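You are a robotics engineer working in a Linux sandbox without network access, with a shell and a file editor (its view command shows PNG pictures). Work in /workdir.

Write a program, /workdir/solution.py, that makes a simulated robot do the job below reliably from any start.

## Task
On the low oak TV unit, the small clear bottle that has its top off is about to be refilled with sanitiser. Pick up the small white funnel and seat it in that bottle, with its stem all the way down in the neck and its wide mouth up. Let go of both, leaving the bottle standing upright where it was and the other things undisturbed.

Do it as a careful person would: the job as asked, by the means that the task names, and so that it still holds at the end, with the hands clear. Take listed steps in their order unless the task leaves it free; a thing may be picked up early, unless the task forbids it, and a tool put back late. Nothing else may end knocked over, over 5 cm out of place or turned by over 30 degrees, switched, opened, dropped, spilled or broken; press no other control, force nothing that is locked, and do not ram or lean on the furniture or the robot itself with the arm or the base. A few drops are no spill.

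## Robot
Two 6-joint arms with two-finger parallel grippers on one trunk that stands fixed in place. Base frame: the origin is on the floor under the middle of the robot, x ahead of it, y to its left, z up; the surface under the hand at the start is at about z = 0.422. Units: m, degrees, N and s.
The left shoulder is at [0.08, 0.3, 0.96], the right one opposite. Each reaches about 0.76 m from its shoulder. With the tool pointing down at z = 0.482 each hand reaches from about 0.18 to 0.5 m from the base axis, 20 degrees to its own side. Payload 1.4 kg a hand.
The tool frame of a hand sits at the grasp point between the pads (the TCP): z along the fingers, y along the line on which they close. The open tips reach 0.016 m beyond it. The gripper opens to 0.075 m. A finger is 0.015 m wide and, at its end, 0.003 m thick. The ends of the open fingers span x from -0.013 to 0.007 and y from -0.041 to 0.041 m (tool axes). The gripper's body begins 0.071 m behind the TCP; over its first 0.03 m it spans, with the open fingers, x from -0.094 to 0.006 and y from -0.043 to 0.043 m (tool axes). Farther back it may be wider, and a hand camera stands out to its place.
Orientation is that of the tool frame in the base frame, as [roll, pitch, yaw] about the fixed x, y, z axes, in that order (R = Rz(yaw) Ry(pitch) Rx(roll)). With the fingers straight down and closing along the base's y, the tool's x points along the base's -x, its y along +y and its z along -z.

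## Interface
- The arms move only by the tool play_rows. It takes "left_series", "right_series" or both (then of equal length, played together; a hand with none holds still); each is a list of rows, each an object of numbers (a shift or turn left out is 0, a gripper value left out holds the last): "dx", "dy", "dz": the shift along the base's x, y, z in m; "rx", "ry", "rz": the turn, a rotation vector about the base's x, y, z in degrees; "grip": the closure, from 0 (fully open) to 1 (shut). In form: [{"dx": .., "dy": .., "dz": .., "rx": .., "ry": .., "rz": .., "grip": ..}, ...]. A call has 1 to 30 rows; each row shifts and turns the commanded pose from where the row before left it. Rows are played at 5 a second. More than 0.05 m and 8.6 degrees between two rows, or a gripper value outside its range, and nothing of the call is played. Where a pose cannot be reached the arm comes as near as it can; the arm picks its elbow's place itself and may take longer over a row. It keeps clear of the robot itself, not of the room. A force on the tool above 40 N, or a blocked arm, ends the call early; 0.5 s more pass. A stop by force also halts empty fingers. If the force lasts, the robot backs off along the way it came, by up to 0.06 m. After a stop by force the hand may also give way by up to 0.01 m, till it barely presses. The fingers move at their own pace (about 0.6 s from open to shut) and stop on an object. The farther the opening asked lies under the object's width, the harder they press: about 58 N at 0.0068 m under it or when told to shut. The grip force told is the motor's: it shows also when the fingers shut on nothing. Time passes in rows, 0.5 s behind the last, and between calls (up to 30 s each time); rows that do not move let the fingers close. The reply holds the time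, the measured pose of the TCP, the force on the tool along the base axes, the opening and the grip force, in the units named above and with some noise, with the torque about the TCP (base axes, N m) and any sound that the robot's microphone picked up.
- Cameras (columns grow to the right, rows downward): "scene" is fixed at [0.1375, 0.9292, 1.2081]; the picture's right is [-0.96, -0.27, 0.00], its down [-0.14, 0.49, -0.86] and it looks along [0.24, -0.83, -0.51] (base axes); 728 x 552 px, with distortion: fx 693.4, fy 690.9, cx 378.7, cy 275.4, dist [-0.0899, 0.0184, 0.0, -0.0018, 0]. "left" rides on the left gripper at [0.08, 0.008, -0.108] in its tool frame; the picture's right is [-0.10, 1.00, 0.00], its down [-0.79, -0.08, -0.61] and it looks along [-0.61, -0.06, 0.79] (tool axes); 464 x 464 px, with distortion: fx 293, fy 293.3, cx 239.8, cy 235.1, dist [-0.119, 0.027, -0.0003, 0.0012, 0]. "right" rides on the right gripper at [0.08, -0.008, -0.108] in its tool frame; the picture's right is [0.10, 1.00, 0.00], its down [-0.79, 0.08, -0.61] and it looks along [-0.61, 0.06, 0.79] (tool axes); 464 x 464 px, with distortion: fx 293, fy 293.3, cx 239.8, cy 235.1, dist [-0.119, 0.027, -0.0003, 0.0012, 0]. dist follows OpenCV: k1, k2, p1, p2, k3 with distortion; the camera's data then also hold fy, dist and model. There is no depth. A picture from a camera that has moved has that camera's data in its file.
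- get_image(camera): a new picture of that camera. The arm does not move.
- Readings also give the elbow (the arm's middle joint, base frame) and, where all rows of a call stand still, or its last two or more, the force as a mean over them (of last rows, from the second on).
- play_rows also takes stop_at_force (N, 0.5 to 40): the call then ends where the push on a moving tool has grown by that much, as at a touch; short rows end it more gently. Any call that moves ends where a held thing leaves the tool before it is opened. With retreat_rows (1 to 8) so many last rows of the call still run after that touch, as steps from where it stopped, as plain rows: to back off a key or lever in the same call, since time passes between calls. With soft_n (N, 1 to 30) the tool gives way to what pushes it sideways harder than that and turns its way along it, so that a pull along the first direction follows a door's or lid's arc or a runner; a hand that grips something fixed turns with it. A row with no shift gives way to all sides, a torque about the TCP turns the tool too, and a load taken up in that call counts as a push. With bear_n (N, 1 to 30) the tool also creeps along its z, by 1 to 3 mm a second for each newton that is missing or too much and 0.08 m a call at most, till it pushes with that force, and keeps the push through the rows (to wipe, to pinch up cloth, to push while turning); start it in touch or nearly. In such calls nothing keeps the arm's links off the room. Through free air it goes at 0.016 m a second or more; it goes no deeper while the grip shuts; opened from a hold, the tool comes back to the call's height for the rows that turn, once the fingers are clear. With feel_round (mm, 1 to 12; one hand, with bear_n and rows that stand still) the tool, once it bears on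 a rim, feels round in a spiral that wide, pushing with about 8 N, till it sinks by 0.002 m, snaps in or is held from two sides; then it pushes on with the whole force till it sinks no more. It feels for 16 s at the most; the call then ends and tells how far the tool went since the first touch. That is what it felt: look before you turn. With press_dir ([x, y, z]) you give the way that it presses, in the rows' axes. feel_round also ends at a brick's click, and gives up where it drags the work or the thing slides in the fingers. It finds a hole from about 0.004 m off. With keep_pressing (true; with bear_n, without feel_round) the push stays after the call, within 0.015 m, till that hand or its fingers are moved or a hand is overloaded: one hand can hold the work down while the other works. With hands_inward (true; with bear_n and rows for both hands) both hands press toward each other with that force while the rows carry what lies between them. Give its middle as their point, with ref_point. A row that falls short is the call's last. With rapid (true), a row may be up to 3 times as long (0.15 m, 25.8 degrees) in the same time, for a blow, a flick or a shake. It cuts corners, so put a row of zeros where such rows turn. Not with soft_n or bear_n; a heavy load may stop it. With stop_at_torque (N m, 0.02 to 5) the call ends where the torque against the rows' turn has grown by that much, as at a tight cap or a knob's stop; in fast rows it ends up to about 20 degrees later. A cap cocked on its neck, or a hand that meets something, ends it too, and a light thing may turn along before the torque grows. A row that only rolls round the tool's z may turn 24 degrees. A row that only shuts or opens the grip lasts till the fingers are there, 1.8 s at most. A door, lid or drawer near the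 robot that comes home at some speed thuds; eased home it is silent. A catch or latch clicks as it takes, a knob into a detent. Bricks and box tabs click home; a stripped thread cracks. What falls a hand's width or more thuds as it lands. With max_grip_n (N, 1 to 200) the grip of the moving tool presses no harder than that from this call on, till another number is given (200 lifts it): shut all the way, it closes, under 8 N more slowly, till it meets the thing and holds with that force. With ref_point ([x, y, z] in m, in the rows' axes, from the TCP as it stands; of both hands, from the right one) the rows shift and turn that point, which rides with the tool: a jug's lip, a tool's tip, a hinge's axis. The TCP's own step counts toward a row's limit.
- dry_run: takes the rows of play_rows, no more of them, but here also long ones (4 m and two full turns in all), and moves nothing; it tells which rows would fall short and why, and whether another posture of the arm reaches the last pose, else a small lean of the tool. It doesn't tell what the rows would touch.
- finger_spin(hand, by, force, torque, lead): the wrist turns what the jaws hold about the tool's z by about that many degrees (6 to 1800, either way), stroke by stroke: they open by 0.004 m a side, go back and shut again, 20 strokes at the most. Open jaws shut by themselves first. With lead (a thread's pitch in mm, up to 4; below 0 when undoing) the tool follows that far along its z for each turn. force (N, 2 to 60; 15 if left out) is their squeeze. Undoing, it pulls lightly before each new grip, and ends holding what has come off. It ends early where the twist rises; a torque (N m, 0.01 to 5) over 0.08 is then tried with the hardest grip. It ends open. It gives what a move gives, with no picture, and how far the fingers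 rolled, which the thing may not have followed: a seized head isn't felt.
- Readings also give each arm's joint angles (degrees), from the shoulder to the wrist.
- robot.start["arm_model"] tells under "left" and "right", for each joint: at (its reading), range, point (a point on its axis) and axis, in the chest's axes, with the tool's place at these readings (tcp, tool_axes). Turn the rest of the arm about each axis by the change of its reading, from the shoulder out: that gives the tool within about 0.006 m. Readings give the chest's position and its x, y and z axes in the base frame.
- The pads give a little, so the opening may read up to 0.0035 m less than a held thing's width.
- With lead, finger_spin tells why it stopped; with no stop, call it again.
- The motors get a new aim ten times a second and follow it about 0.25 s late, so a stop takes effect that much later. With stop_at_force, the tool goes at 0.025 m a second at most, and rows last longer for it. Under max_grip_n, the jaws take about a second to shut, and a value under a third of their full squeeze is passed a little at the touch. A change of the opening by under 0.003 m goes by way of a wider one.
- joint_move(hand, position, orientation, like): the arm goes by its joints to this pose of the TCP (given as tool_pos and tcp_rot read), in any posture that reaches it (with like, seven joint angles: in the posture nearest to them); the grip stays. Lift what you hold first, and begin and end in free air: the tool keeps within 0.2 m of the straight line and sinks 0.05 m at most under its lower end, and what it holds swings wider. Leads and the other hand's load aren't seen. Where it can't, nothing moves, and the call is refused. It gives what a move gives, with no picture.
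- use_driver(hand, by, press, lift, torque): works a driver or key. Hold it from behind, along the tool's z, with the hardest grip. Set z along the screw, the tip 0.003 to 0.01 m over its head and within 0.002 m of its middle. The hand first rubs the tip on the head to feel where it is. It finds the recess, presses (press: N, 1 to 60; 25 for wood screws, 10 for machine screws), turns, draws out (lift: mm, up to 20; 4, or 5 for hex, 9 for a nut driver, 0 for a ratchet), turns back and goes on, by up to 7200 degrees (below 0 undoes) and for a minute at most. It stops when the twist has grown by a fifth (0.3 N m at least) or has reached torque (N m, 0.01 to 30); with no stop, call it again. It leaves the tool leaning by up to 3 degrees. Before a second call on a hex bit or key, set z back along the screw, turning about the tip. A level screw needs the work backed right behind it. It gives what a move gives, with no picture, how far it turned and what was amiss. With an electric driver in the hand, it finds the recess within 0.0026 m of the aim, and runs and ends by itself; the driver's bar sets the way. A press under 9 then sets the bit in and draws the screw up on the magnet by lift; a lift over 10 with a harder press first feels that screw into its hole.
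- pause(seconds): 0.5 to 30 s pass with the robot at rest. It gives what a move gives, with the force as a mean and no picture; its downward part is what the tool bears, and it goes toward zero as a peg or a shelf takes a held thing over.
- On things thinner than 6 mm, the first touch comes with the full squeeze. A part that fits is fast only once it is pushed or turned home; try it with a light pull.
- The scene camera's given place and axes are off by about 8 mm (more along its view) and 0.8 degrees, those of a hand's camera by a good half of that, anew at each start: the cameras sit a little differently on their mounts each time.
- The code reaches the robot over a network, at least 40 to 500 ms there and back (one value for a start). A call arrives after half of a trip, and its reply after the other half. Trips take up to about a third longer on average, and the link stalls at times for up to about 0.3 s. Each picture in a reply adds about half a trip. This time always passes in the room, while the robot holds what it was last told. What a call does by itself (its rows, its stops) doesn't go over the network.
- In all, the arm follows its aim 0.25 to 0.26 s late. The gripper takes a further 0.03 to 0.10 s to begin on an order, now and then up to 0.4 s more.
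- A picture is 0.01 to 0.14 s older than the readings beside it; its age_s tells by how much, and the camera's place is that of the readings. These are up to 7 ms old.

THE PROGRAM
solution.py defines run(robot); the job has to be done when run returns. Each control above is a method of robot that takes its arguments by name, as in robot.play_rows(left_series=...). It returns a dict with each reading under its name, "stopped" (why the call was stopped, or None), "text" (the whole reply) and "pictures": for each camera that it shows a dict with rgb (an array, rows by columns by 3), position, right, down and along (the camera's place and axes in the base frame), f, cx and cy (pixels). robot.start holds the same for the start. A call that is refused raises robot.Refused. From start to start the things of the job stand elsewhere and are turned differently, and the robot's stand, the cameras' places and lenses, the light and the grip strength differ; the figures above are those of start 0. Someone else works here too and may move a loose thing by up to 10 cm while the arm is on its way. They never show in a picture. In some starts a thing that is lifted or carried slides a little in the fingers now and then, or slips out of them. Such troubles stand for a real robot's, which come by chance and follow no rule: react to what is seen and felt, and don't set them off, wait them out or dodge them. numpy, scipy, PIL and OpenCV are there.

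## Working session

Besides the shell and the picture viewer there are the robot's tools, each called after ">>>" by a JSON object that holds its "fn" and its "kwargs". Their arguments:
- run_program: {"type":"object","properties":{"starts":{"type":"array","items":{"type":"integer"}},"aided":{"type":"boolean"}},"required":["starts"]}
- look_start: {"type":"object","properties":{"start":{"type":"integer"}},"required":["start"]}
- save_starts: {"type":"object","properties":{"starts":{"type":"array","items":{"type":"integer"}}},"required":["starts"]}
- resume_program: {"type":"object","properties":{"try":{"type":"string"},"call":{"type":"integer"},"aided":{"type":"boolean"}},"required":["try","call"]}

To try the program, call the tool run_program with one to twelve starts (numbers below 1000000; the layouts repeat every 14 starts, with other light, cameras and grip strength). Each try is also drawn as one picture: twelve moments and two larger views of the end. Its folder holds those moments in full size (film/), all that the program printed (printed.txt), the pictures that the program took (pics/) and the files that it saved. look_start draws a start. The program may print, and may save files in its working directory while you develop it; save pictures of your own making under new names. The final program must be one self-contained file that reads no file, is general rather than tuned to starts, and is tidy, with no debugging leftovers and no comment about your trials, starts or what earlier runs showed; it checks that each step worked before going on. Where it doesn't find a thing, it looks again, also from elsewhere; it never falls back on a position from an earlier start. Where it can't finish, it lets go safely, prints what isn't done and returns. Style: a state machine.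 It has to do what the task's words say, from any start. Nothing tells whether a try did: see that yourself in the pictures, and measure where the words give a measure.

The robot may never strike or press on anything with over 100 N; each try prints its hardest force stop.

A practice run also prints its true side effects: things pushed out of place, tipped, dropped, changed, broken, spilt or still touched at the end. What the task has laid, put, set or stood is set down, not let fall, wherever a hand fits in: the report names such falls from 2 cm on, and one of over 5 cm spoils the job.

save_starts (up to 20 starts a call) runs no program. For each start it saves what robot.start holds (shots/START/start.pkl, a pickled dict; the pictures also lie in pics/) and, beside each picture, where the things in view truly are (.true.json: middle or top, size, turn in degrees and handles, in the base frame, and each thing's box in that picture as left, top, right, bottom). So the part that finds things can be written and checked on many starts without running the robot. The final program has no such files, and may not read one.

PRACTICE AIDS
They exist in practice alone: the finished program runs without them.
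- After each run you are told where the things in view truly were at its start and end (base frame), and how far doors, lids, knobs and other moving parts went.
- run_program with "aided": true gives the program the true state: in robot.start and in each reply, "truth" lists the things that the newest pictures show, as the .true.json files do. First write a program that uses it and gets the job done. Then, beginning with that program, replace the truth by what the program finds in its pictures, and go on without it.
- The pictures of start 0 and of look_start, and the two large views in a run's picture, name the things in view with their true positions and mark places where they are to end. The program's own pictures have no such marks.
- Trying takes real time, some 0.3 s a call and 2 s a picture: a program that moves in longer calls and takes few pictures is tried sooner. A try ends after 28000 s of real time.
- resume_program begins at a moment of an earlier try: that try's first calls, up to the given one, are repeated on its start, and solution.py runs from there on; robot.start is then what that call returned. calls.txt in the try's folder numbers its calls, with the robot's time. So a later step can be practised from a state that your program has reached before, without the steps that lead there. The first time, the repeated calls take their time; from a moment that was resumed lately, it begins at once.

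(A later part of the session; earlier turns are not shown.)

View /tmp/m.png

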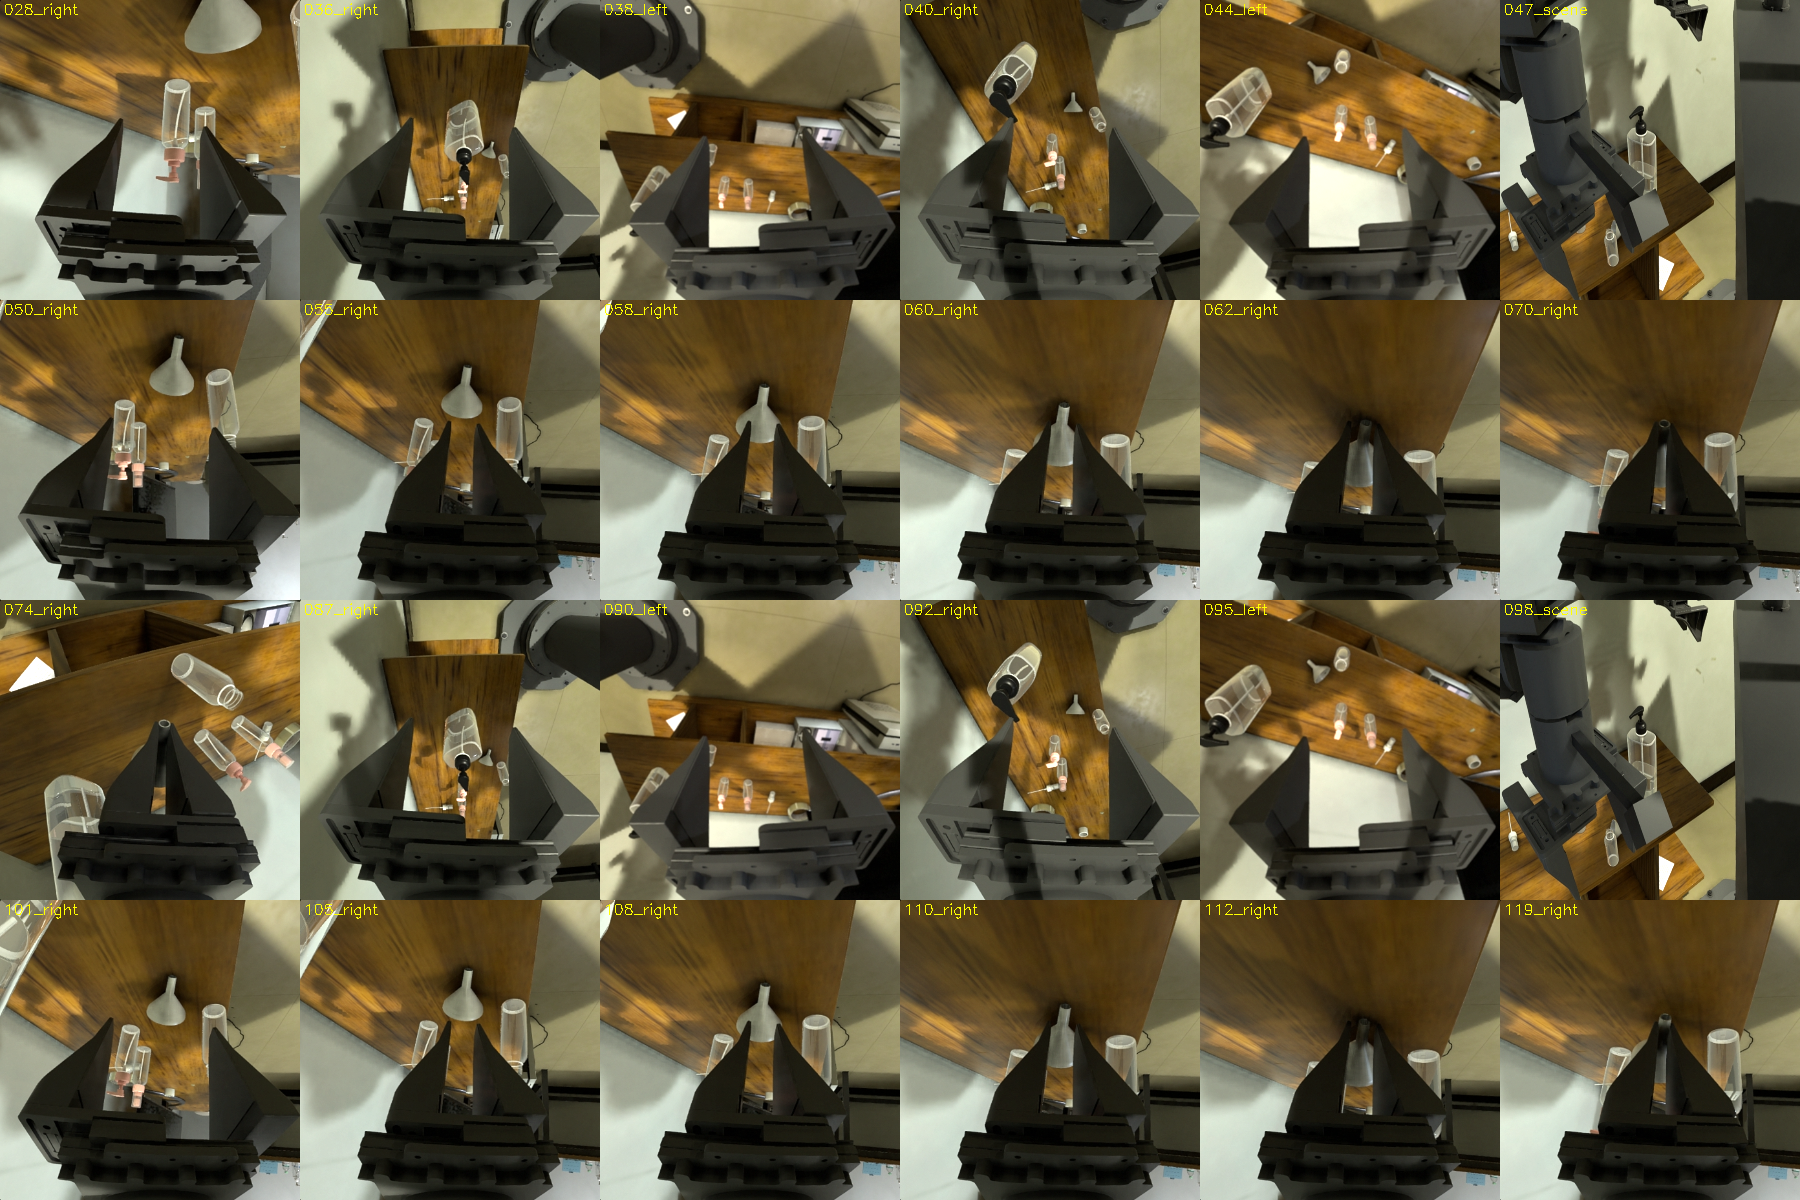

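```bash
cd /workdir; ls; wc -l src/*.py solution.py; ls runs | tail -20
```

```text
__pycache__
cache
data
dev
pics
runs
shots
solution.py
src
start0
    80 src/a_head.py
   231 src/b_vision.py
    89 src/c_scan.py
   296 src/d_arm.py
   106 src/e_room.py
   169 src/f_plan.py
   511 src/g_job.py
  1467 solution.py
  2949 total
027_start70
027_start71
027_start72
027_start73
027_start74
027_start75
027_start76
027_start77
028_start100
028_start101
028_start102
028_start103
028_start104
028_start105
028_start106
028_start107
028_start108
028_start109
028_start110
028_start111
```

```bash
cd /workdir; cat src/g_job.py
```

```text
# ---------------------------------------------------------------- the job

# Where each hand looks over the table from, as (x, y, z, heading, tilt); it waits at the first.
LOOKOUTS = {
    "left": [(0.31, 0.33, 0.80, -35, 0), (0.42, 0.10, 0.78, -20, 5), (0.33, 0.02, 0.78, 0, -8)],
    "right": [(0.28, -0.30, 0.80, 40, 0), (0.36, -0.10, 0.78, 25, 0), (0.46, -0.02, 0.78, 20, 10)],
}
FAINT, SURE, PLAIN = 0.35, 0.55, 0.8  # shares of a fitted outline that the picture shows
FULL_DEPTH = FUNNEL_HEIGHT - SEAT  # of a seated funnel's tip in the neck
HOVER = 0.008  # how far over the neck the stem's tip is centred
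AIM_OFF = (0.0, 0.0, 0.0015, -0.0015, 0.0)  # tried in turn, away from the camera, whose distances are least sure
RANGE_BIAS = -0.0005  # beside the white funnel, the clear bottle looks a little nearer than it is
MOST_STATES = 120


def lookout(arm, number):
    *pos, heading, tilt = LOOKOUTS[arm.name][number]
    return np.array(pos), Rotation.from_euler("yz", [180 - tilt, heading], degrees=True).as_matrix()


def track(view, shape, expected, rivals=(), hidden_by=None):
    """A thing's pose, about where it is expected or else at a rival guess, and the share of edges that agree."""
    steps = np.arange(-0.009, 0.0091, 0.001)
    shifts = lattice(steps, steps, [0.0]) @ frame_along(unit(expected.pos - view.pos)).T

    def fits_from(guess):
        scores = match(view, shape, guess, shifts, on_wood=False, hidden_by=hidden_by)
        return [fit(view, shape, Pose(guess.pos + shift, guess.axis), 0.008, 5.0, hidden_by, reaches)
                for shift in (0 * UP, shifts[scores.argmax()]) for reaches in (WIDE_SEARCH, NARROW_SEARCH)]

    fits = fits_from(expected)
    if max(agree for _, agree in fits) < PLAIN:
        fits += [(pose, agree - 0.06) for guess in rivals for pose, agree in fits_from(guess)]
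    pose, agree = max(fits, key=lambda f: f[1])
    trace("track", view=view, shape=shape, pose=pose, agree=agree, expected=expected)
    return pose, agree


def swung(funnel, pivot):
    """Poses that the funnel may have swung to round a pivot."""
    steps = np.radians(np.arange(-56, 57, 14))
    swings = turn(lattice(steps, steps, [0.0]) @ frame_along(funnel.axis).T)
    return [Pose(pivot + swing @ (funnel.pos - pivot), swing @ funnel.axis) for swing in swings]


def track_funnel(view, expected, rivals=()):
    """The funnel's pose, if it is about where it is expected or at a rival guess; else None."""
    pose, agree = track(view, FUNNEL, expected, rivals)
    return pose if agree > SURE else None


def track_bottle(view, top, hidden_by):
    """The pose of the upright bottle with its top about there, or None. Its clear neck is easily misjudged."""
    rivals = [Pose(top + UP * rise, UP) for rise in (-0.012, -0.006, 0.006, 0.012)]
    pose, agree = track(view, BOTTLE, Pose(top, UP), rivals, hidden_by)
    return pose if agree > SURE else None


def search(view, shape, expected, span, hidden_by=None):
    """Fits of a thing on the table within the span of where it is expected, the best first."""
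    area = (expected.pos[:2] - span, expected.pos[:2] + span)
    fits = []
    for yaw in [0] if abs(expected.axis[2]) > 0.9 else [-0.25, 0, 0.25]:
        for rise in (-0.012, 0, 0.012):
            stance = Pose(UP * (expected.pos[2] + rise), turn(UP * yaw) @ expected.axis)
            guesses = scan(view, shape, [stance], area, least=0.1, on_wood=False)[:2]
            fits += [fit(view, shape, guess, hidden_by=hidden_by) for _, guess in guesses]
    fits.sort(key=lambda f: -f[1])
    trace("find_near", view=view, shape=shape, pose=fits and fits[0][0], agree=fits[0][1] if fits else 0, expected=expected)
    return fits


def find_funnel(view, expected):
    return next((pose for pose, agree in search(view, FUNNEL, expected, 0.05) if agree > SURE), None)


def find_bottle(view, expected, hidden_by):
    for pose, _ in search(view, BOTTLE, Pose(expected.pos, UP), 0.045, hidden_by)[:3]:
        bottle = track_bottle(view, pose.pos, hidden_by)
        if bottle and (cap_pinkness(view, bottle) or 0) < PINK:
            return bottle
    return None


def level_by_bottles(arm, view):
    """Square a hand's axes and its view by the small bottles in the picture."""
    guesses = [pose for _, pose in scan(view, BOTTLE, [BOTTLE_STANDING])[:3]]
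    fits = [fit(view, BOTTLE, guess, reaches=(3, 2, 1.5, 1.5)) for guess in guesses]
    axes = [pose.axis for pose, agree in fits if agree > 0.5 and degrees_between(pose.axis, UP) < 9]
    arm.level(view, unit(sum(axes, 0.5 * UP)))


def settled(funnel):
    """The funnel in the nearest of the ways in which it can rest on the table."""
    x, y, z = funnel.axis
    stance = STANDING if z > 0.8 else UPSIDE_DOWN if z < -0.5 else lying(np.arctan2(y, x))
    return Pose(funnel.pos * LEVEL + stance.pos, stance.axis)


def is_seated(funnel, bottle):
    offset = funnel.pos - bottle.pos
    beside = length(offset - funnel.axis * (offset @ funnel.axis))
    return offset @ bottle.axis < SEAT + 0.006 and beside < 0.008 and degrees_between(funnel.axis, bottle.axis) < 15


class Job:
    """The state machine. Each state is a method that gives the next state."""

    def __init__(self, robot):
        self.robot = robot
        self.arms = [Arm(robot, "left"), Arm(robot, "right")]
        self.arm = self.arms[0]  # the one at work
        self.room = None
        self.leg = None
        self.funnel = None  # its pose as the working hand saw it before gripping it
        self.held = None  # its pose in the tool frame while it is gripped
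        self.gripped_at = None  # the tool's pose when it gripped
        self.doubted = None  # where the funnel was mapped when the hand last found it elsewhere
        self.dead_ends = 0  # times that no plan was found since the funnel was last lifted
        self.failures = []  # legs that went wrong
        self.mouth = None  # where the bottle's mouth was before the stem touched it
        self.missed_entries = 0
        self.range_error = 0.0  # how much too far off the camera takes the neck to be, compared with the stem
        self.obstacle = None  # why the last plan failed
        self.done = False

    def run(self):
        state = self.survey
        for count in range(MOST_STATES + 3):
            trace("state", name=state.__name__, job=self)
            try:
                state = state() if count < MOST_STATES else self.give_up()
            except Stopped:
                trace("stopped", why=_tb.format_exc()[-200:])
                state = self.rethink
            if state is None or self.done:
                break
        if self.done:
            print("Done: the funnel is seated in the bottle.")
        else:
            print(f"Not done: the funnel is not seated in the bottle, as {self.obstacle or 'too many steps failed'}.")

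    # ------------------------------------------------------------ moves

    def travel(self, arm, pos, rot):
        """Go up, across and down, as low as the things on the table allow."""
        if not arm.aim_known:
            arm.settle_aim()
        near = length(pos - arm.pos) < 0.05 and Rotation.from_matrix(rot @ arm.rot.T).magnitude() < 0.3
        if near and arm.move(pos, rot):
            return
        options = []
        for height in (0.61, 0.66, 0.72, 0.78):
            start, end = (at_height(p, max(p[2], height)) for p in (arm.pos, pos))
            rise, can_rise = arm.line(start, arm.rot)
            sink, can_sink = arm.line(pos, rot, (end, rot))
            across = np.linspace(rise[-1], sink[0], 20)
            gap = self.room.clearance(*arm.balls(across, OPEN_GAP, self.held)).min() if self.room else height - 0.78
            options.append((can_rise and can_sink, min(gap, 0.035) - 0.04 * height, np.vstack([rise, across, sink])))
        arm.follow(max(options, key=lambda option: option[:2])[2], 0.08 if self.held else 0.12)

    def stand_off(self, pos, rot):
        self.travel(self.arm, pos + STAND_OFF * way_out(rot), rot)

    def park(self, arm):
        self.travel(arm, *lookout(arm, 0))

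    def bring(self, hold, target, offset):
        """Move straight till the hold is at the target plus the offset, unless that takes a large turn."""
        arm = self.arm
        fix = turn_onto(arm.rot @ hold.axis, target.axis)
        rot = turn(fix) @ arm.rot
        return length(fix) < np.radians(12) and arm.move(target.pos + offset - rot @ hold.pos, rot)

    def back_off(self):
        arm = self.arm
        arm.shift(0.035 * UP if self.held else -0.022 * arm.rot @ FINGER_LINE)
        arm.shift(0.06 * way_out(arm.rot))

    def let_go(self):
        self.held = None
        self.arm.set_fingers(self.leg.grip.opening if self.leg else OPEN_GAP)
        self.back_off()
        self.arm.set_fingers(OPEN_GAP)

    # ------------------------------------------------------------ sights

    def see_held(self, view):
        """Measure anew how the funnel sits in the fingers. A faint outline can only confirm the last measure."""
        expected = self.arm.from_tool(self.held)
        funnel, agree = track(view, FUNNEL, expected, swung(expected, self.arm.pos))
        if agree > SURE:
            self.held = self.arm.to_tool(funnel)
            return funnel
        return expected if agree > FAINT and length(funnel.pos - expected.pos) < 0.004 else None

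    def see_neck(self, memory=0.0):
        """Measure funnel and bottle in one picture, keeping a share of the bottle's last distance.

        Tells whether both were found.
        """
        view, before = self.arm.look(), self.room.bottle
        funnel = self.see_held(view)
        bottle = funnel and track_bottle(view, before.pos, funnel)
        if bottle:
            change = self.sight() * ((bottle.pos - before.pos) @ self.sight())
            self.room.bottle = Pose(bottle.pos - memory * change, bottle.axis)
        trace("neck", depth=round(self.depth() * 1000, 1), miss=-self.from_stem(self.neck()), tilt=round(self.tilt(), 1))
        return bool(bottle)

    def note_funnel(self, view, funnel):
        """Keep the funnel's pose, and square the hand's axes by the way it rests on the table."""
        if on_table(funnel):
            funnel = self.arm.level(view, funnel.axis, settled(funnel).axis)(funnel)
            self.arm.table_error = (funnel.pos - settled(funnel).pos)[2]
        self.funnel, self.room.funnel = funnel, settled(funnel) if on_table(funnel) else funnel

    def sight(self):
        return unit(self.room.bottle.pos - self.arm.pos - self.arm.rot @ self.arm.camera_pos)

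    def neck(self):
        """The middle of the bottle's mouth."""
        return self.room.bottle.pos - self.range_error * self.sight()

    def depth(self):
        """How far the held funnel's tip is below the top of the neck."""
        funnel = self.arm.from_tool(self.held)
        return (self.neck() - funnel.pos + FUNNEL_HEIGHT * funnel.axis) @ self.room.bottle.axis

    def tilt(self):
        return degrees_between(self.arm.rot @ self.held.axis, self.room.bottle.axis)

    def stem(self, rise=None):
        """A point on the held funnel's stem in the tool frame: so far over its tip, else the nearest to the neck."""
        return self.held.pos - self.held.axis * (FUNNEL_HEIGHT - (max(self.depth(), 0) if rise is None else rise))

    def from_stem(self, point, rise=None):
        """The way from that point of the stem to another."""
        return point - self.arm.pos - self.arm.rot @ self.stem(rise)

    def stem_is_inside(self):
        return self.depth() > 0.003 and length(self.from_stem(self.neck()) * LEVEL) < 0.006

    # ------------------------------------------------------------ states

    def survey(self):
        """Look over the table from both hands and the fixed camera."""
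        arms = sorted(self.arms, key=lambda arm: arm is not self.arm)
        views = []
        for number in range(2 + min(self.dead_ends, 1)):
            for arm in arms:
                self.travel(arm, *lookout(arm, number))
                views.append(arm.look())
                level_by_bottles(arm, views[-1])
                if number:
                    self.park(arm)
        views.append(View(self.robot.get_image(camera="scene")["pictures"]["scene"]))
        self.room = Room(views)
        for arm in arms:  # after a dead end, hope for more reach till a closer look tells
            arm.table_error = 0.008 * self.dead_ends - 0.005
        trace("room", room=self.room, views=views)
        return self.choose

    def choose(self):
        """Plan the next leg: which hand, which grip, and where to."""
        room = self.room
        missing = [name for name, thing in (("funnel", room.funnel), ("open bottle", room.bottle), ("wall", room.wall))
                   if not thing]
        holding = (self.arm, self.leg.grip._replace(hold=self.held)) if self.held else ()
        leg = None if missing else plan(room, self.arms, self.failures, *holding)
        trace("plan", leg=leg)
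        if not leg:
            self.obstacle = f"the {missing[0]} was not found" if missing else "no hand can take it there"
            self.dead_ends += 1
            return self.give_up if self.dead_ends > 3 else self.put_back if self.held else self.survey
        self.leg, self.obstacle = leg, None
        if leg.arm is not self.arm:
            self.park(self.arm)
            self.arm = leg.arm
        return self.carry if self.held else self.approach

    def approach(self):
        """Bring the open hand near the funnel and find it from there."""
        arm, room = self.arm, self.room
        mapped = room.funnel
        self.stand_off(*best_pose(room, arm, self.leg.grip, mapped))
        view = arm.look()
        funnel = find_funnel(view, mapped)
        if not funnel:
            return self.survey
        self.note_funnel(view, funnel)
        confirmed = self.doubted is not None and length(mapped.pos - self.doubted) < 0.015
        if length((room.funnel.pos - mapped.pos) * LEVEL) > 0.025 and not confirmed:
            self.doubted = mapped.pos
            return self.survey
        room.shift(room.funnel.pos - mapped.pos)
        return self.reach

    def reach(self):
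        """Bring the fingers round the funnel, looking on the way."""
        arm, room = self.arm, self.room
        leg = plan(room, self.arms, self.failures, arm)
        trace("plan", leg=leg)
        if not leg:
            return self.choose
        self.leg = leg
        pos, rot = best_pose(room, arm, leg.grip, room.funnel)
        self.stand_off(pos, rot)
        arm.set_fingers(leg.grip.opening)
        for offset in (STAND_OFF * way_out(rot), 0.05 * way_out(rot), -0.022 * rot @ FINGER_LINE, 0 * UP):
            moved = self.bring(leg.grip.hold, self.funnel, offset)
            view = arm.look()
            funnel = moved and track_funnel(view, self.funnel)
            if not funnel:
                return self.recover if moved else self.rethink
            self.note_funnel(view, funnel)
        return self.grip

    def grip(self):
        """Centre the fingers on the funnel, close them lightly, lift it and see that it comes along."""
        arm, hold = self.arm, self.leg.grip.hold
        for _ in range(4):
            miss = arm.to_tool(self.funnel).pos - hold.pos
            trace("grip", miss=miss)
            if np.all(np.abs(miss) < [0.0025, 0.0012, 0.003]):
                break
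            if abs(miss[2]) > 0.003:
                arm.shift(arm.rot @ miss, hold.pos, 0.02)
            arm.trim(hold.pos, self.funnel.pos, arm.rot[:, :2], 0.0008)
            self.funnel = track_funnel(arm.look(), self.funnel) or self.funnel
        if length(arm.to_tool(self.funnel).pos - hold.pos) > 0.008:
            return self.rethink
        self.held, self.gripped_at = arm.to_tool(self.funnel), (arm.pos, arm.rot)
        arm.shut()
        trace("shut", gap=arm.gap)
        if not arm.holds_something():
            return self.rethink
        arm.shift(UP * 0.02)
        if not (arm.holds_something() and self.see_held(arm.look())):
            arm.move(*self.gripped_at)
            self.held = None
            return self.rethink
        self.dead_ends = 0
        return self.carry if degrees_between(self.held.axis, hold.axis) < 12 else self.choose

    def carry(self):
        """Take the funnel to just before its target, and look at both from there."""
        arm, room = self.arm, self.room
        target = self.leg.target if on_table(self.leg.target) else seated_in(room.bottle)
        goal = best_pose(room, arm, self.leg.grip._replace(hold=self.held), target)
        if goal is None:
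            return self.choose
        self.stand_off(*goal)
        view = arm.look()
        funnel = self.see_held(view)
        if not funnel:
            return self.put_back if arm.holds_something() else self.recover
        if on_table(target):
            level_by_bottles(arm, view)
            return self.set_down
        bottle = find_bottle(view, room.bottle, funnel)
        if not bottle and arm.shift(-0.03 * way_out(arm.rot)):
            view = arm.look()
            bottle = find_bottle(view, room.bottle, self.see_held(view) or funnel)
        if not bottle:
            return self.put_back
        bottle = arm.level(view, bottle.axis)(bottle)
        elsewhere = length((bottle.pos - room.bottle.pos) * LEVEL) > 0.025
        room.bottle, self.range_error = bottle, RANGE_BIAS
        return self.choose if elsewhere else self.align

    def align(self):
        """Hold the funnel upright, a finger's width over the neck."""
        for depth in (-0.03, -0.014, -0.014, -0.014):
            if not (self.bring(self.held, seated_in(self.room.bottle), UP * (FULL_DEPTH - depth)) and self.see_neck()):
                return self.recover
            if depth > -0.02 and self.tilt() < 3:
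                break
        return self.enter

    def enter(self):
        """Steer the stem's tip into the neck, a few millimetres for each picture.

        The shoulder sticks the most, so the tip is first put on the arc along which the shoulder lowers it.
        """
        arm, pushed_from, on_rim = self.arm, [], False
        self.mouth = self.neck()
        for step in range(25):
            tip, height = self.stem(0), -self.depth()
            way = unit(arm.levers(arm.joints, tip)[0][1])
            across = frame_along(way)[:, :2]
            aside = unit(self.sight() * LEVEL) * AIM_OFF[self.missed_entries % len(AIM_OFF)]
            miss = self.from_stem(self.neck() + aside - 0.0003 * unit(way * LEVEL), 0)
            off = length(miss @ across)
            trace("enter", miss=miss @ across, height=round(height * 1000, 1))
            stalled = len(pushed_from) > 1 and pushed_from[-2] - height < 0.0009
            on_rim = len(pushed_from) > 3 or (stalled and arm.bears_down())
            if on_rim:
                break
            if height > 0.0015:
                self.mouth = self.neck()
                if off > 0.0035:
                    arm.shift(miss + way * HOVER / way[2], tip, 0.02)
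                elif off > 0.0008 + 0.00003 * step:
                    arm.creep(tip, 0.7 * miss, across, height - np.clip(height, HOVER - 0.003, HOVER + 0.001))
                else:
                    arm.creep(tip, 0.7 * miss, across, 0.004)
            elif off < 0.003:
                arm.creep(tip, 0 * UP, across, 0.003)
                pushed_from.append(height)
            else:
                break
            if not self.see_neck(memory=0.5) or self.tilt() > 7:
                break
            if self.stem_is_inside():
                return self.insert
        if on_rim or len(pushed_from) > 2:
            # The tip has stood on the rim, which tells the neck's true distance.
            steepness = self.sight() @ self.room.bottle.axis
            self.range_error -= np.median(pushed_from[1:]) * steepness / (steepness ** 2 + 0.1)
            self.range_error = np.clip(self.range_error, -0.0035, 0.0035)
            trace("range", error=round(self.range_error * 1000, 1))
        return self.withdraw

    def insert(self):
        """Lower the stem down the neck, seeing at each step that it is inside, and let go at the bottom."""
        arm, last = self.arm, FULL_DEPTH - 0.0015
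        for depth in (0.013, last, last, last):
            by = self.from_stem(self.mouth) * LEVEL - UP * (depth - self.depth())
            if not (arm.shift(by, self.stem(), 0.015) and self.see_neck(memory=0.5) and self.stem_is_inside()):
                break
            if self.depth() > last - 0.002 and length((self.neck() - self.mouth) * LEVEL) < 0.004:
                self.let_go()
                return self.check
            arm.trim(self.stem(), self.mouth, np.eye(3)[:, :2], 0.0018)
        return self.withdraw

    def withdraw(self):
        """Lift the stem clear of the neck, to aim again."""
        self.missed_entries += 1
        self.arm.shift(UP * max(0.014 + self.depth(), 0.003), self.stem())
        self.room.bottle = Pose(self.room.bottle.pos - (self.room.bottle.axis - UP) * BOTTLE_HEIGHT, UP)
        if self.missed_entries % len(AIM_OFF) == 0:
            return self.rethink
        if not self.see_neck():
            return self.recover
        return self.enter if self.tilt() < 4 else self.align

    def set_down(self):
        """Put the funnel on the table, for a new grip or for the other hand."""
        for height in (0.03, 0.008):
            offset = UP * (self.arm.table_error + height)
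            if not (self.bring(self.held, self.leg.target, offset) and self.see_held(self.arm.look())):
                return self.put_back if self.arm.holds_something() else self.recover
        self.bring(self.held, self.leg.target, UP * (self.arm.table_error - 0.001))
        self.let_go()
        return self.survey

    def put_back(self):
        """Put the funnel down where it was picked up, to look again with empty hands."""
        pos, rot = self.gripped_at
        self.stand_off(pos, rot)
        for offset in (0.02 * UP, 0 * UP):
            self.arm.move(pos + offset, rot)
        self.let_go()
        return self.survey

    def check(self):
        """See, from up to three places, that the funnel sits deep and upright in the standing bottle."""
        arm, room = self.arm, self.room
        room.funnel = None
        for _ in range(3):
            view = arm.look()
            bottle = find_bottle(view, room.bottle, seated_in(room.bottle))
            funnel = bottle and track_funnel(view, seated_in(bottle), swung(seated_in(bottle), bottle.pos))
            trace("check", funnel=funnel, bottle=bottle)
            if funnel and is_seated(funnel, bottle) and degrees_between(bottle.axis, UP) < 8:
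                return self.finish
            room.funnel = funnel or room.funnel
            arm.shift(-0.01 * way_out(arm.rot))
        return self.choose if room.funnel else self.survey

    def rethink(self):
        """Count a failure against this hand and grip, so that the next plan prefers others."""
        self.failures += [self.leg] if self.leg else []
        return self.recover

    def recover(self):
        """Get clear after a stop or a failed step, and go on with or without the funnel."""
        if self.held and self.arm.holds_something():
            self.back_off()
            return self.choose
        bottle = self.room and self.room.bottle
        at_neck = bottle and length(self.arm.pos - seated_in(bottle).pos) < 0.05
        self.let_go()
        return self.check if at_neck else self.survey

    def finish(self):
        self.done = True
        self.park(self.arm)

    def give_up(self):
        if self.held:
            self.put_back()
        self.park(self.arm)


def run(robot):
    Job(robot).run()
```

```bash
cd /workdir; cat src/f_plan.py
```

```text
# ---------------------------------------------------------------- grips and plans

SPINS = np.radians(np.arange(0, 360, 4.0))
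STAND_OFF = 0.085  # from a place of work to where the hand first looks at it
FINGERTIP = np.array([0.001, 0.0, 0.016])  # midway between the two, in the tool frame
FINGER_LINE = unit(np.array([0.3, 0.0, 0.95]))  # the way the fingers point, in the tool frame
WALL_SLOPE = np.radians(27)  # of the funnel's wall near the rim, from its axis
STOP_COST = 10  # what putting the funnel down on the way weighs against awkward poses
FAILURE_COST = 6  # and what a grip weighs that has just failed

# A way to hold the funnel: its pose in the tool frame, the fingers' opening round it, and what speaks against it.
Grip = namedtuple("Grip", "hold opening cost")
Leg = namedtuple("Leg", "arm grip target")  # an arm grips the funnel so and takes it there


def across_rim(slant, depth, cost):
    """Both fingers outside the rim, so far beyond it and leaning so far from the funnel's axis."""
    return Grip(Pose(FINGERTIP - depth * FINGER_LINE, np.array([-np.sin(slant), 0.0, -np.cos(slant)])), 0.061, cost)


def on_wall(slant, side, askew=0.0):
    """One finger in the mouth and one outside, leaning so far along the wall and so far across it.

    Fingers that are askew must bite deeper, since the funnel slides back as they turn it square.
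    """
    down_wall, outward = np.array([np.sin(slant), 0.0, np.cos(slant)]), np.array([0.0, side, 0.0])
    sine, cosine = np.sin(WALL_SLOPE + askew), np.cos(WALL_SLOPE + askew)
    wedge = 0.02 * askew
    rim = FINGERTIP - (0.011 + 0.008 * np.sin(askew)) * FINGER_LINE - outward * wedge / 2
    hold = Pose(rim - FUNNEL_RADIUS * (cosine * outward - sine * down_wall), -cosine * down_wall - sine * outward)
    return Grip(hold, 0.022 + wedge, 3 + 4 * (slant - 0.3) ** 2 + 30 * askew ** 2)


def on_stem(slant):
    """Both fingertips on the stem."""
    axis = np.array([-np.sin(slant), 0.0, -np.cos(slant)])
    return Grip(Pose(FINGERTIP - 0.0045 * FINGER_LINE + 0.035 * axis, axis), 0.019, 4)


GRIPS = ([across_rim(slant, 0.014, 0) for slant in np.radians(np.arange(10, 62, 4))]
         + [across_rim(slant, 0.008, 1.5) for slant in np.radians(np.arange(-30, 135, 6))]
         + [on_wall(slant, side) for slant in np.radians(np.arange(-12, 50, 10)) for side in (1, -1)]
         + [on_wall(slant, side, askew) for slant, side, askew in lattice([0.1, 0.5], [1, -1], [0.35, 0.6, 0.85])]
         + [on_stem(slant) for slant in np.radians(np.arange(100, 285, 12))])


def can_seat(hold):
    """Whether a hold leaves the stem free and is firm enough to steer it."""
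    return (hold.pos - FINGERTIP) @ hold.axis < 0.022 and abs(hold.axis[1]) < 0.68


def seated_in(bottle):
    return Pose(bottle.pos + bottle.axis * SEAT, bottle.axis)


def on_table(funnel):
    return funnel.pos[2] < TABLE_Z + BOTTLE_HEIGHT - 0.015


def way_out(rot):
    """The direction in which the hand leaves a place: between straight up and straight back."""
    return unit(UP - rot[..., 2])


def tool_poses(room, arm, grips, target, spins=SPINS):
    """For each grip, the tool's poses round the axis of a funnel at the target, and how awkward each is."""
    frames = np.array([frame_along(grip.hold.axis).T for grip in grips])
    rots = frame_along(target.axis) @ turn(spins[:, None] * UP) @ frames[:, None]
    pos = target.pos - np.einsum("gsij,gj->gsi", rots, [grip.hold.pos for grip in grips])
    openings = np.array([[grip.opening] for grip in grips])
    upward = rots[..., 2, :]
    half_widths = FINGER_FRAME[:, 1] + openings[..., None] / 2
    fingers = (upward * [1, 0, 1]) @ FINGER_FRAME.T - np.abs(upward[..., 1:2]) * half_widths
    body = upward @ HAND_BALLS[:, :3].T - HAND_BALLS[:, 3] - 0.008
    over_table = pos[..., 2] + np.minimum(fingers.min(axis=-1), body.min(axis=-1)) - TABLE_Z
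    camera_rise = np.degrees(np.arcsin(unit(pos + rots @ arm.camera_pos - target.pos)[..., 2]))
    able = (over_table > 0) & (upward[..., 2] < -0.3)
    if not on_table(target):
        able &= (camera_rise > -5) & (camera_rise < 55) & np.array([[can_seat(grip.hold)] for grip in grips])
    joints, spare = arm.solve(pos[able] + UP * arm.table_error * on_table(target), rots[able])
    back_joints, back_spare = arm.solve(pos[able] + STAND_OFF * way_out(rots[able]), rots[able])
    reached = arm.can_take(joints, spare, True) & arm.can_take(back_joints, back_spare, True)
    able[able] = reached
    costs = np.full(able.shape, np.inf)
    if able.any():
        joints, spare, rise = joints[reached], spare[reached], camera_rise[able]
        gap = np.minimum(room.clearance(*arm.balls(joints, openings[np.nonzero(able)[0], 0]), on_table(target)),
                         room.clearance(*arm.balls(back_joints[reached], OPEN_GAP)) + 0.005)
        shoulder_left = np.degrees(arm.limits[1, 1] - joints[:, 1])
        wants = [(0.035 - spare) / 0.015, (0.05 - gap) / 0.016, (0.012 - over_table[able]) / 0.005,
                 (0.02 - gap) / 0.003 * on_table(target),
                 (11 - shoulder_left) / 4.5, 4.5 - shoulder_left, np.abs(joints[:, 4]) / 0.8, np.abs(joints[:, 5]) / 2,
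                 (15 - rise) / 15, (rise - 30) / 20 * (not on_table(target))]
        costs[able] = np.where(gap > 0.008, np.sum(np.maximum(wants, 0) ** 2, axis=0), np.inf)
    return pos, rots, costs


def best_pose(room, arm, grip, target):
    """The least awkward tool pose for the target, or None."""
    pos, rots, costs = (values[0] for values in tool_poses(room, arm, [grip], target))
    return (pos[costs.argmin()], rots[costs.argmin()]) if np.isfinite(costs.min()) else None


def resting_places(room):
    """Ways to put the funnel down on the table, clear of the things and of the front edge."""
    away, wall = room.wall
    along = np.cross(UP, away)
    things = np.array([post.top for post in room.posts] + [room.bottle.pos]) * LEVEL
    spots = lattice(wall - TABLE_DEPTH + np.array([0.07, 0.105, 0.14]),
                    np.arange((things @ along).min() + 0.04, (things @ along).max() + 0.02, 0.035)) @ [away, along]
    spots = spots[length(spots[:, None] - things).min(axis=1) > 0.07]
    stances = [STANDING] + [lying(angle) for angle in np.arange(12) * np.pi / 6]
    return [Pose(spot + stance.pos + 0.02 * stance.axis * LEVEL, stance.axis) for spot in spots for stance in stances]


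def tipped(place):
    """The funnel on its rim, turned up just so far that it will roll over into the lying pose."""
    dip = np.radians(18)
    return Pose(at_height(place.pos, TABLE_Z + FUNNEL_RADIUS * np.cos(dip)),
                unit(place.axis * LEVEL) * np.cos(dip) - UP * np.sin(dip))


def distrust(arm, grip, failures):
    """What the legs that have failed say against a grip."""
    return sum(FAILURE_COST * np.exp(-(degrees_between(grip.hold.axis, leg.grip.hold.axis) / 15) ** 2)
               for leg in failures if leg.arm is arm and leg.grip.opening == grip.opening)


def plan(room, arms, failures, first_arm=None, holding=None):
    """The first leg of the easiest way to the bottle, with stops on the table where no grip serves both ends."""
    options = [(arm, grip) for arm in arms for grip in GRIPS]
    dislike = np.array([grip.cost + distrust(arm, grip, failures) for arm, grip in options])

    def costs(target):
        return np.concatenate([tool_poses(room, arm, GRIPS, target, SPINS[::2])[2].min(axis=1) for arm in arms])

    if holding:
        firsts, at_start = [(first_arm, holding)], np.zeros(1)
    else:
        firsts = options
        at_start = dislike + costs(room.funnel) + [0 if first_arm in (arm, None) else np.inf for arm, _ in options]
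    if at_start.min() == np.inf:
        return None

    def first_leg(target, at_target):
        if not holding:
            return at_start + at_target
        doubt = 0 if on_table(target) else distrust(first_arm, holding, failures)
        return at_start + doubt + tool_poses(room, first_arm, [holding], target)[2].min()

    targets = [seated_in(room.bottle)]
    table = [costs(targets[0])]
    if first_leg(targets[0], table[0]).min() > STOP_COST + at_start.min() + table[0].min() + 2:
        targets += resting_places(room)
        table += [costs(target) for target in targets[1:]]
    table = np.array(table)
    legs = (dislike + table[:, None] + table).min(axis=-1) + STOP_COST
    rest = np.r_[0, np.full(len(targets) - 1, np.inf)]
    for _ in range(3):
        rest = np.minimum(rest, (legs + rest).min(axis=1))
    ends = list(zip(targets, table, rest))
    if not can_seat(holding.hold) if holding else room.funnel.axis[2] < 0:
        ends += [(tipped(place), costs(tipped(place)), cost) for place, _, cost in ends if place.axis[2] < 0.8]
    total = np.array([first_leg(target, at_target) + cost for target, at_target, cost in ends])
    end, option = np.unravel_index(total.argmin(), total.shape)
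    trace("cost", total=round(total.min(), 1), rest=round(ends[end][2], 1))
    return Leg(*firsts[option], ends[end][0]) if np.isfinite(total.min()) else None
```

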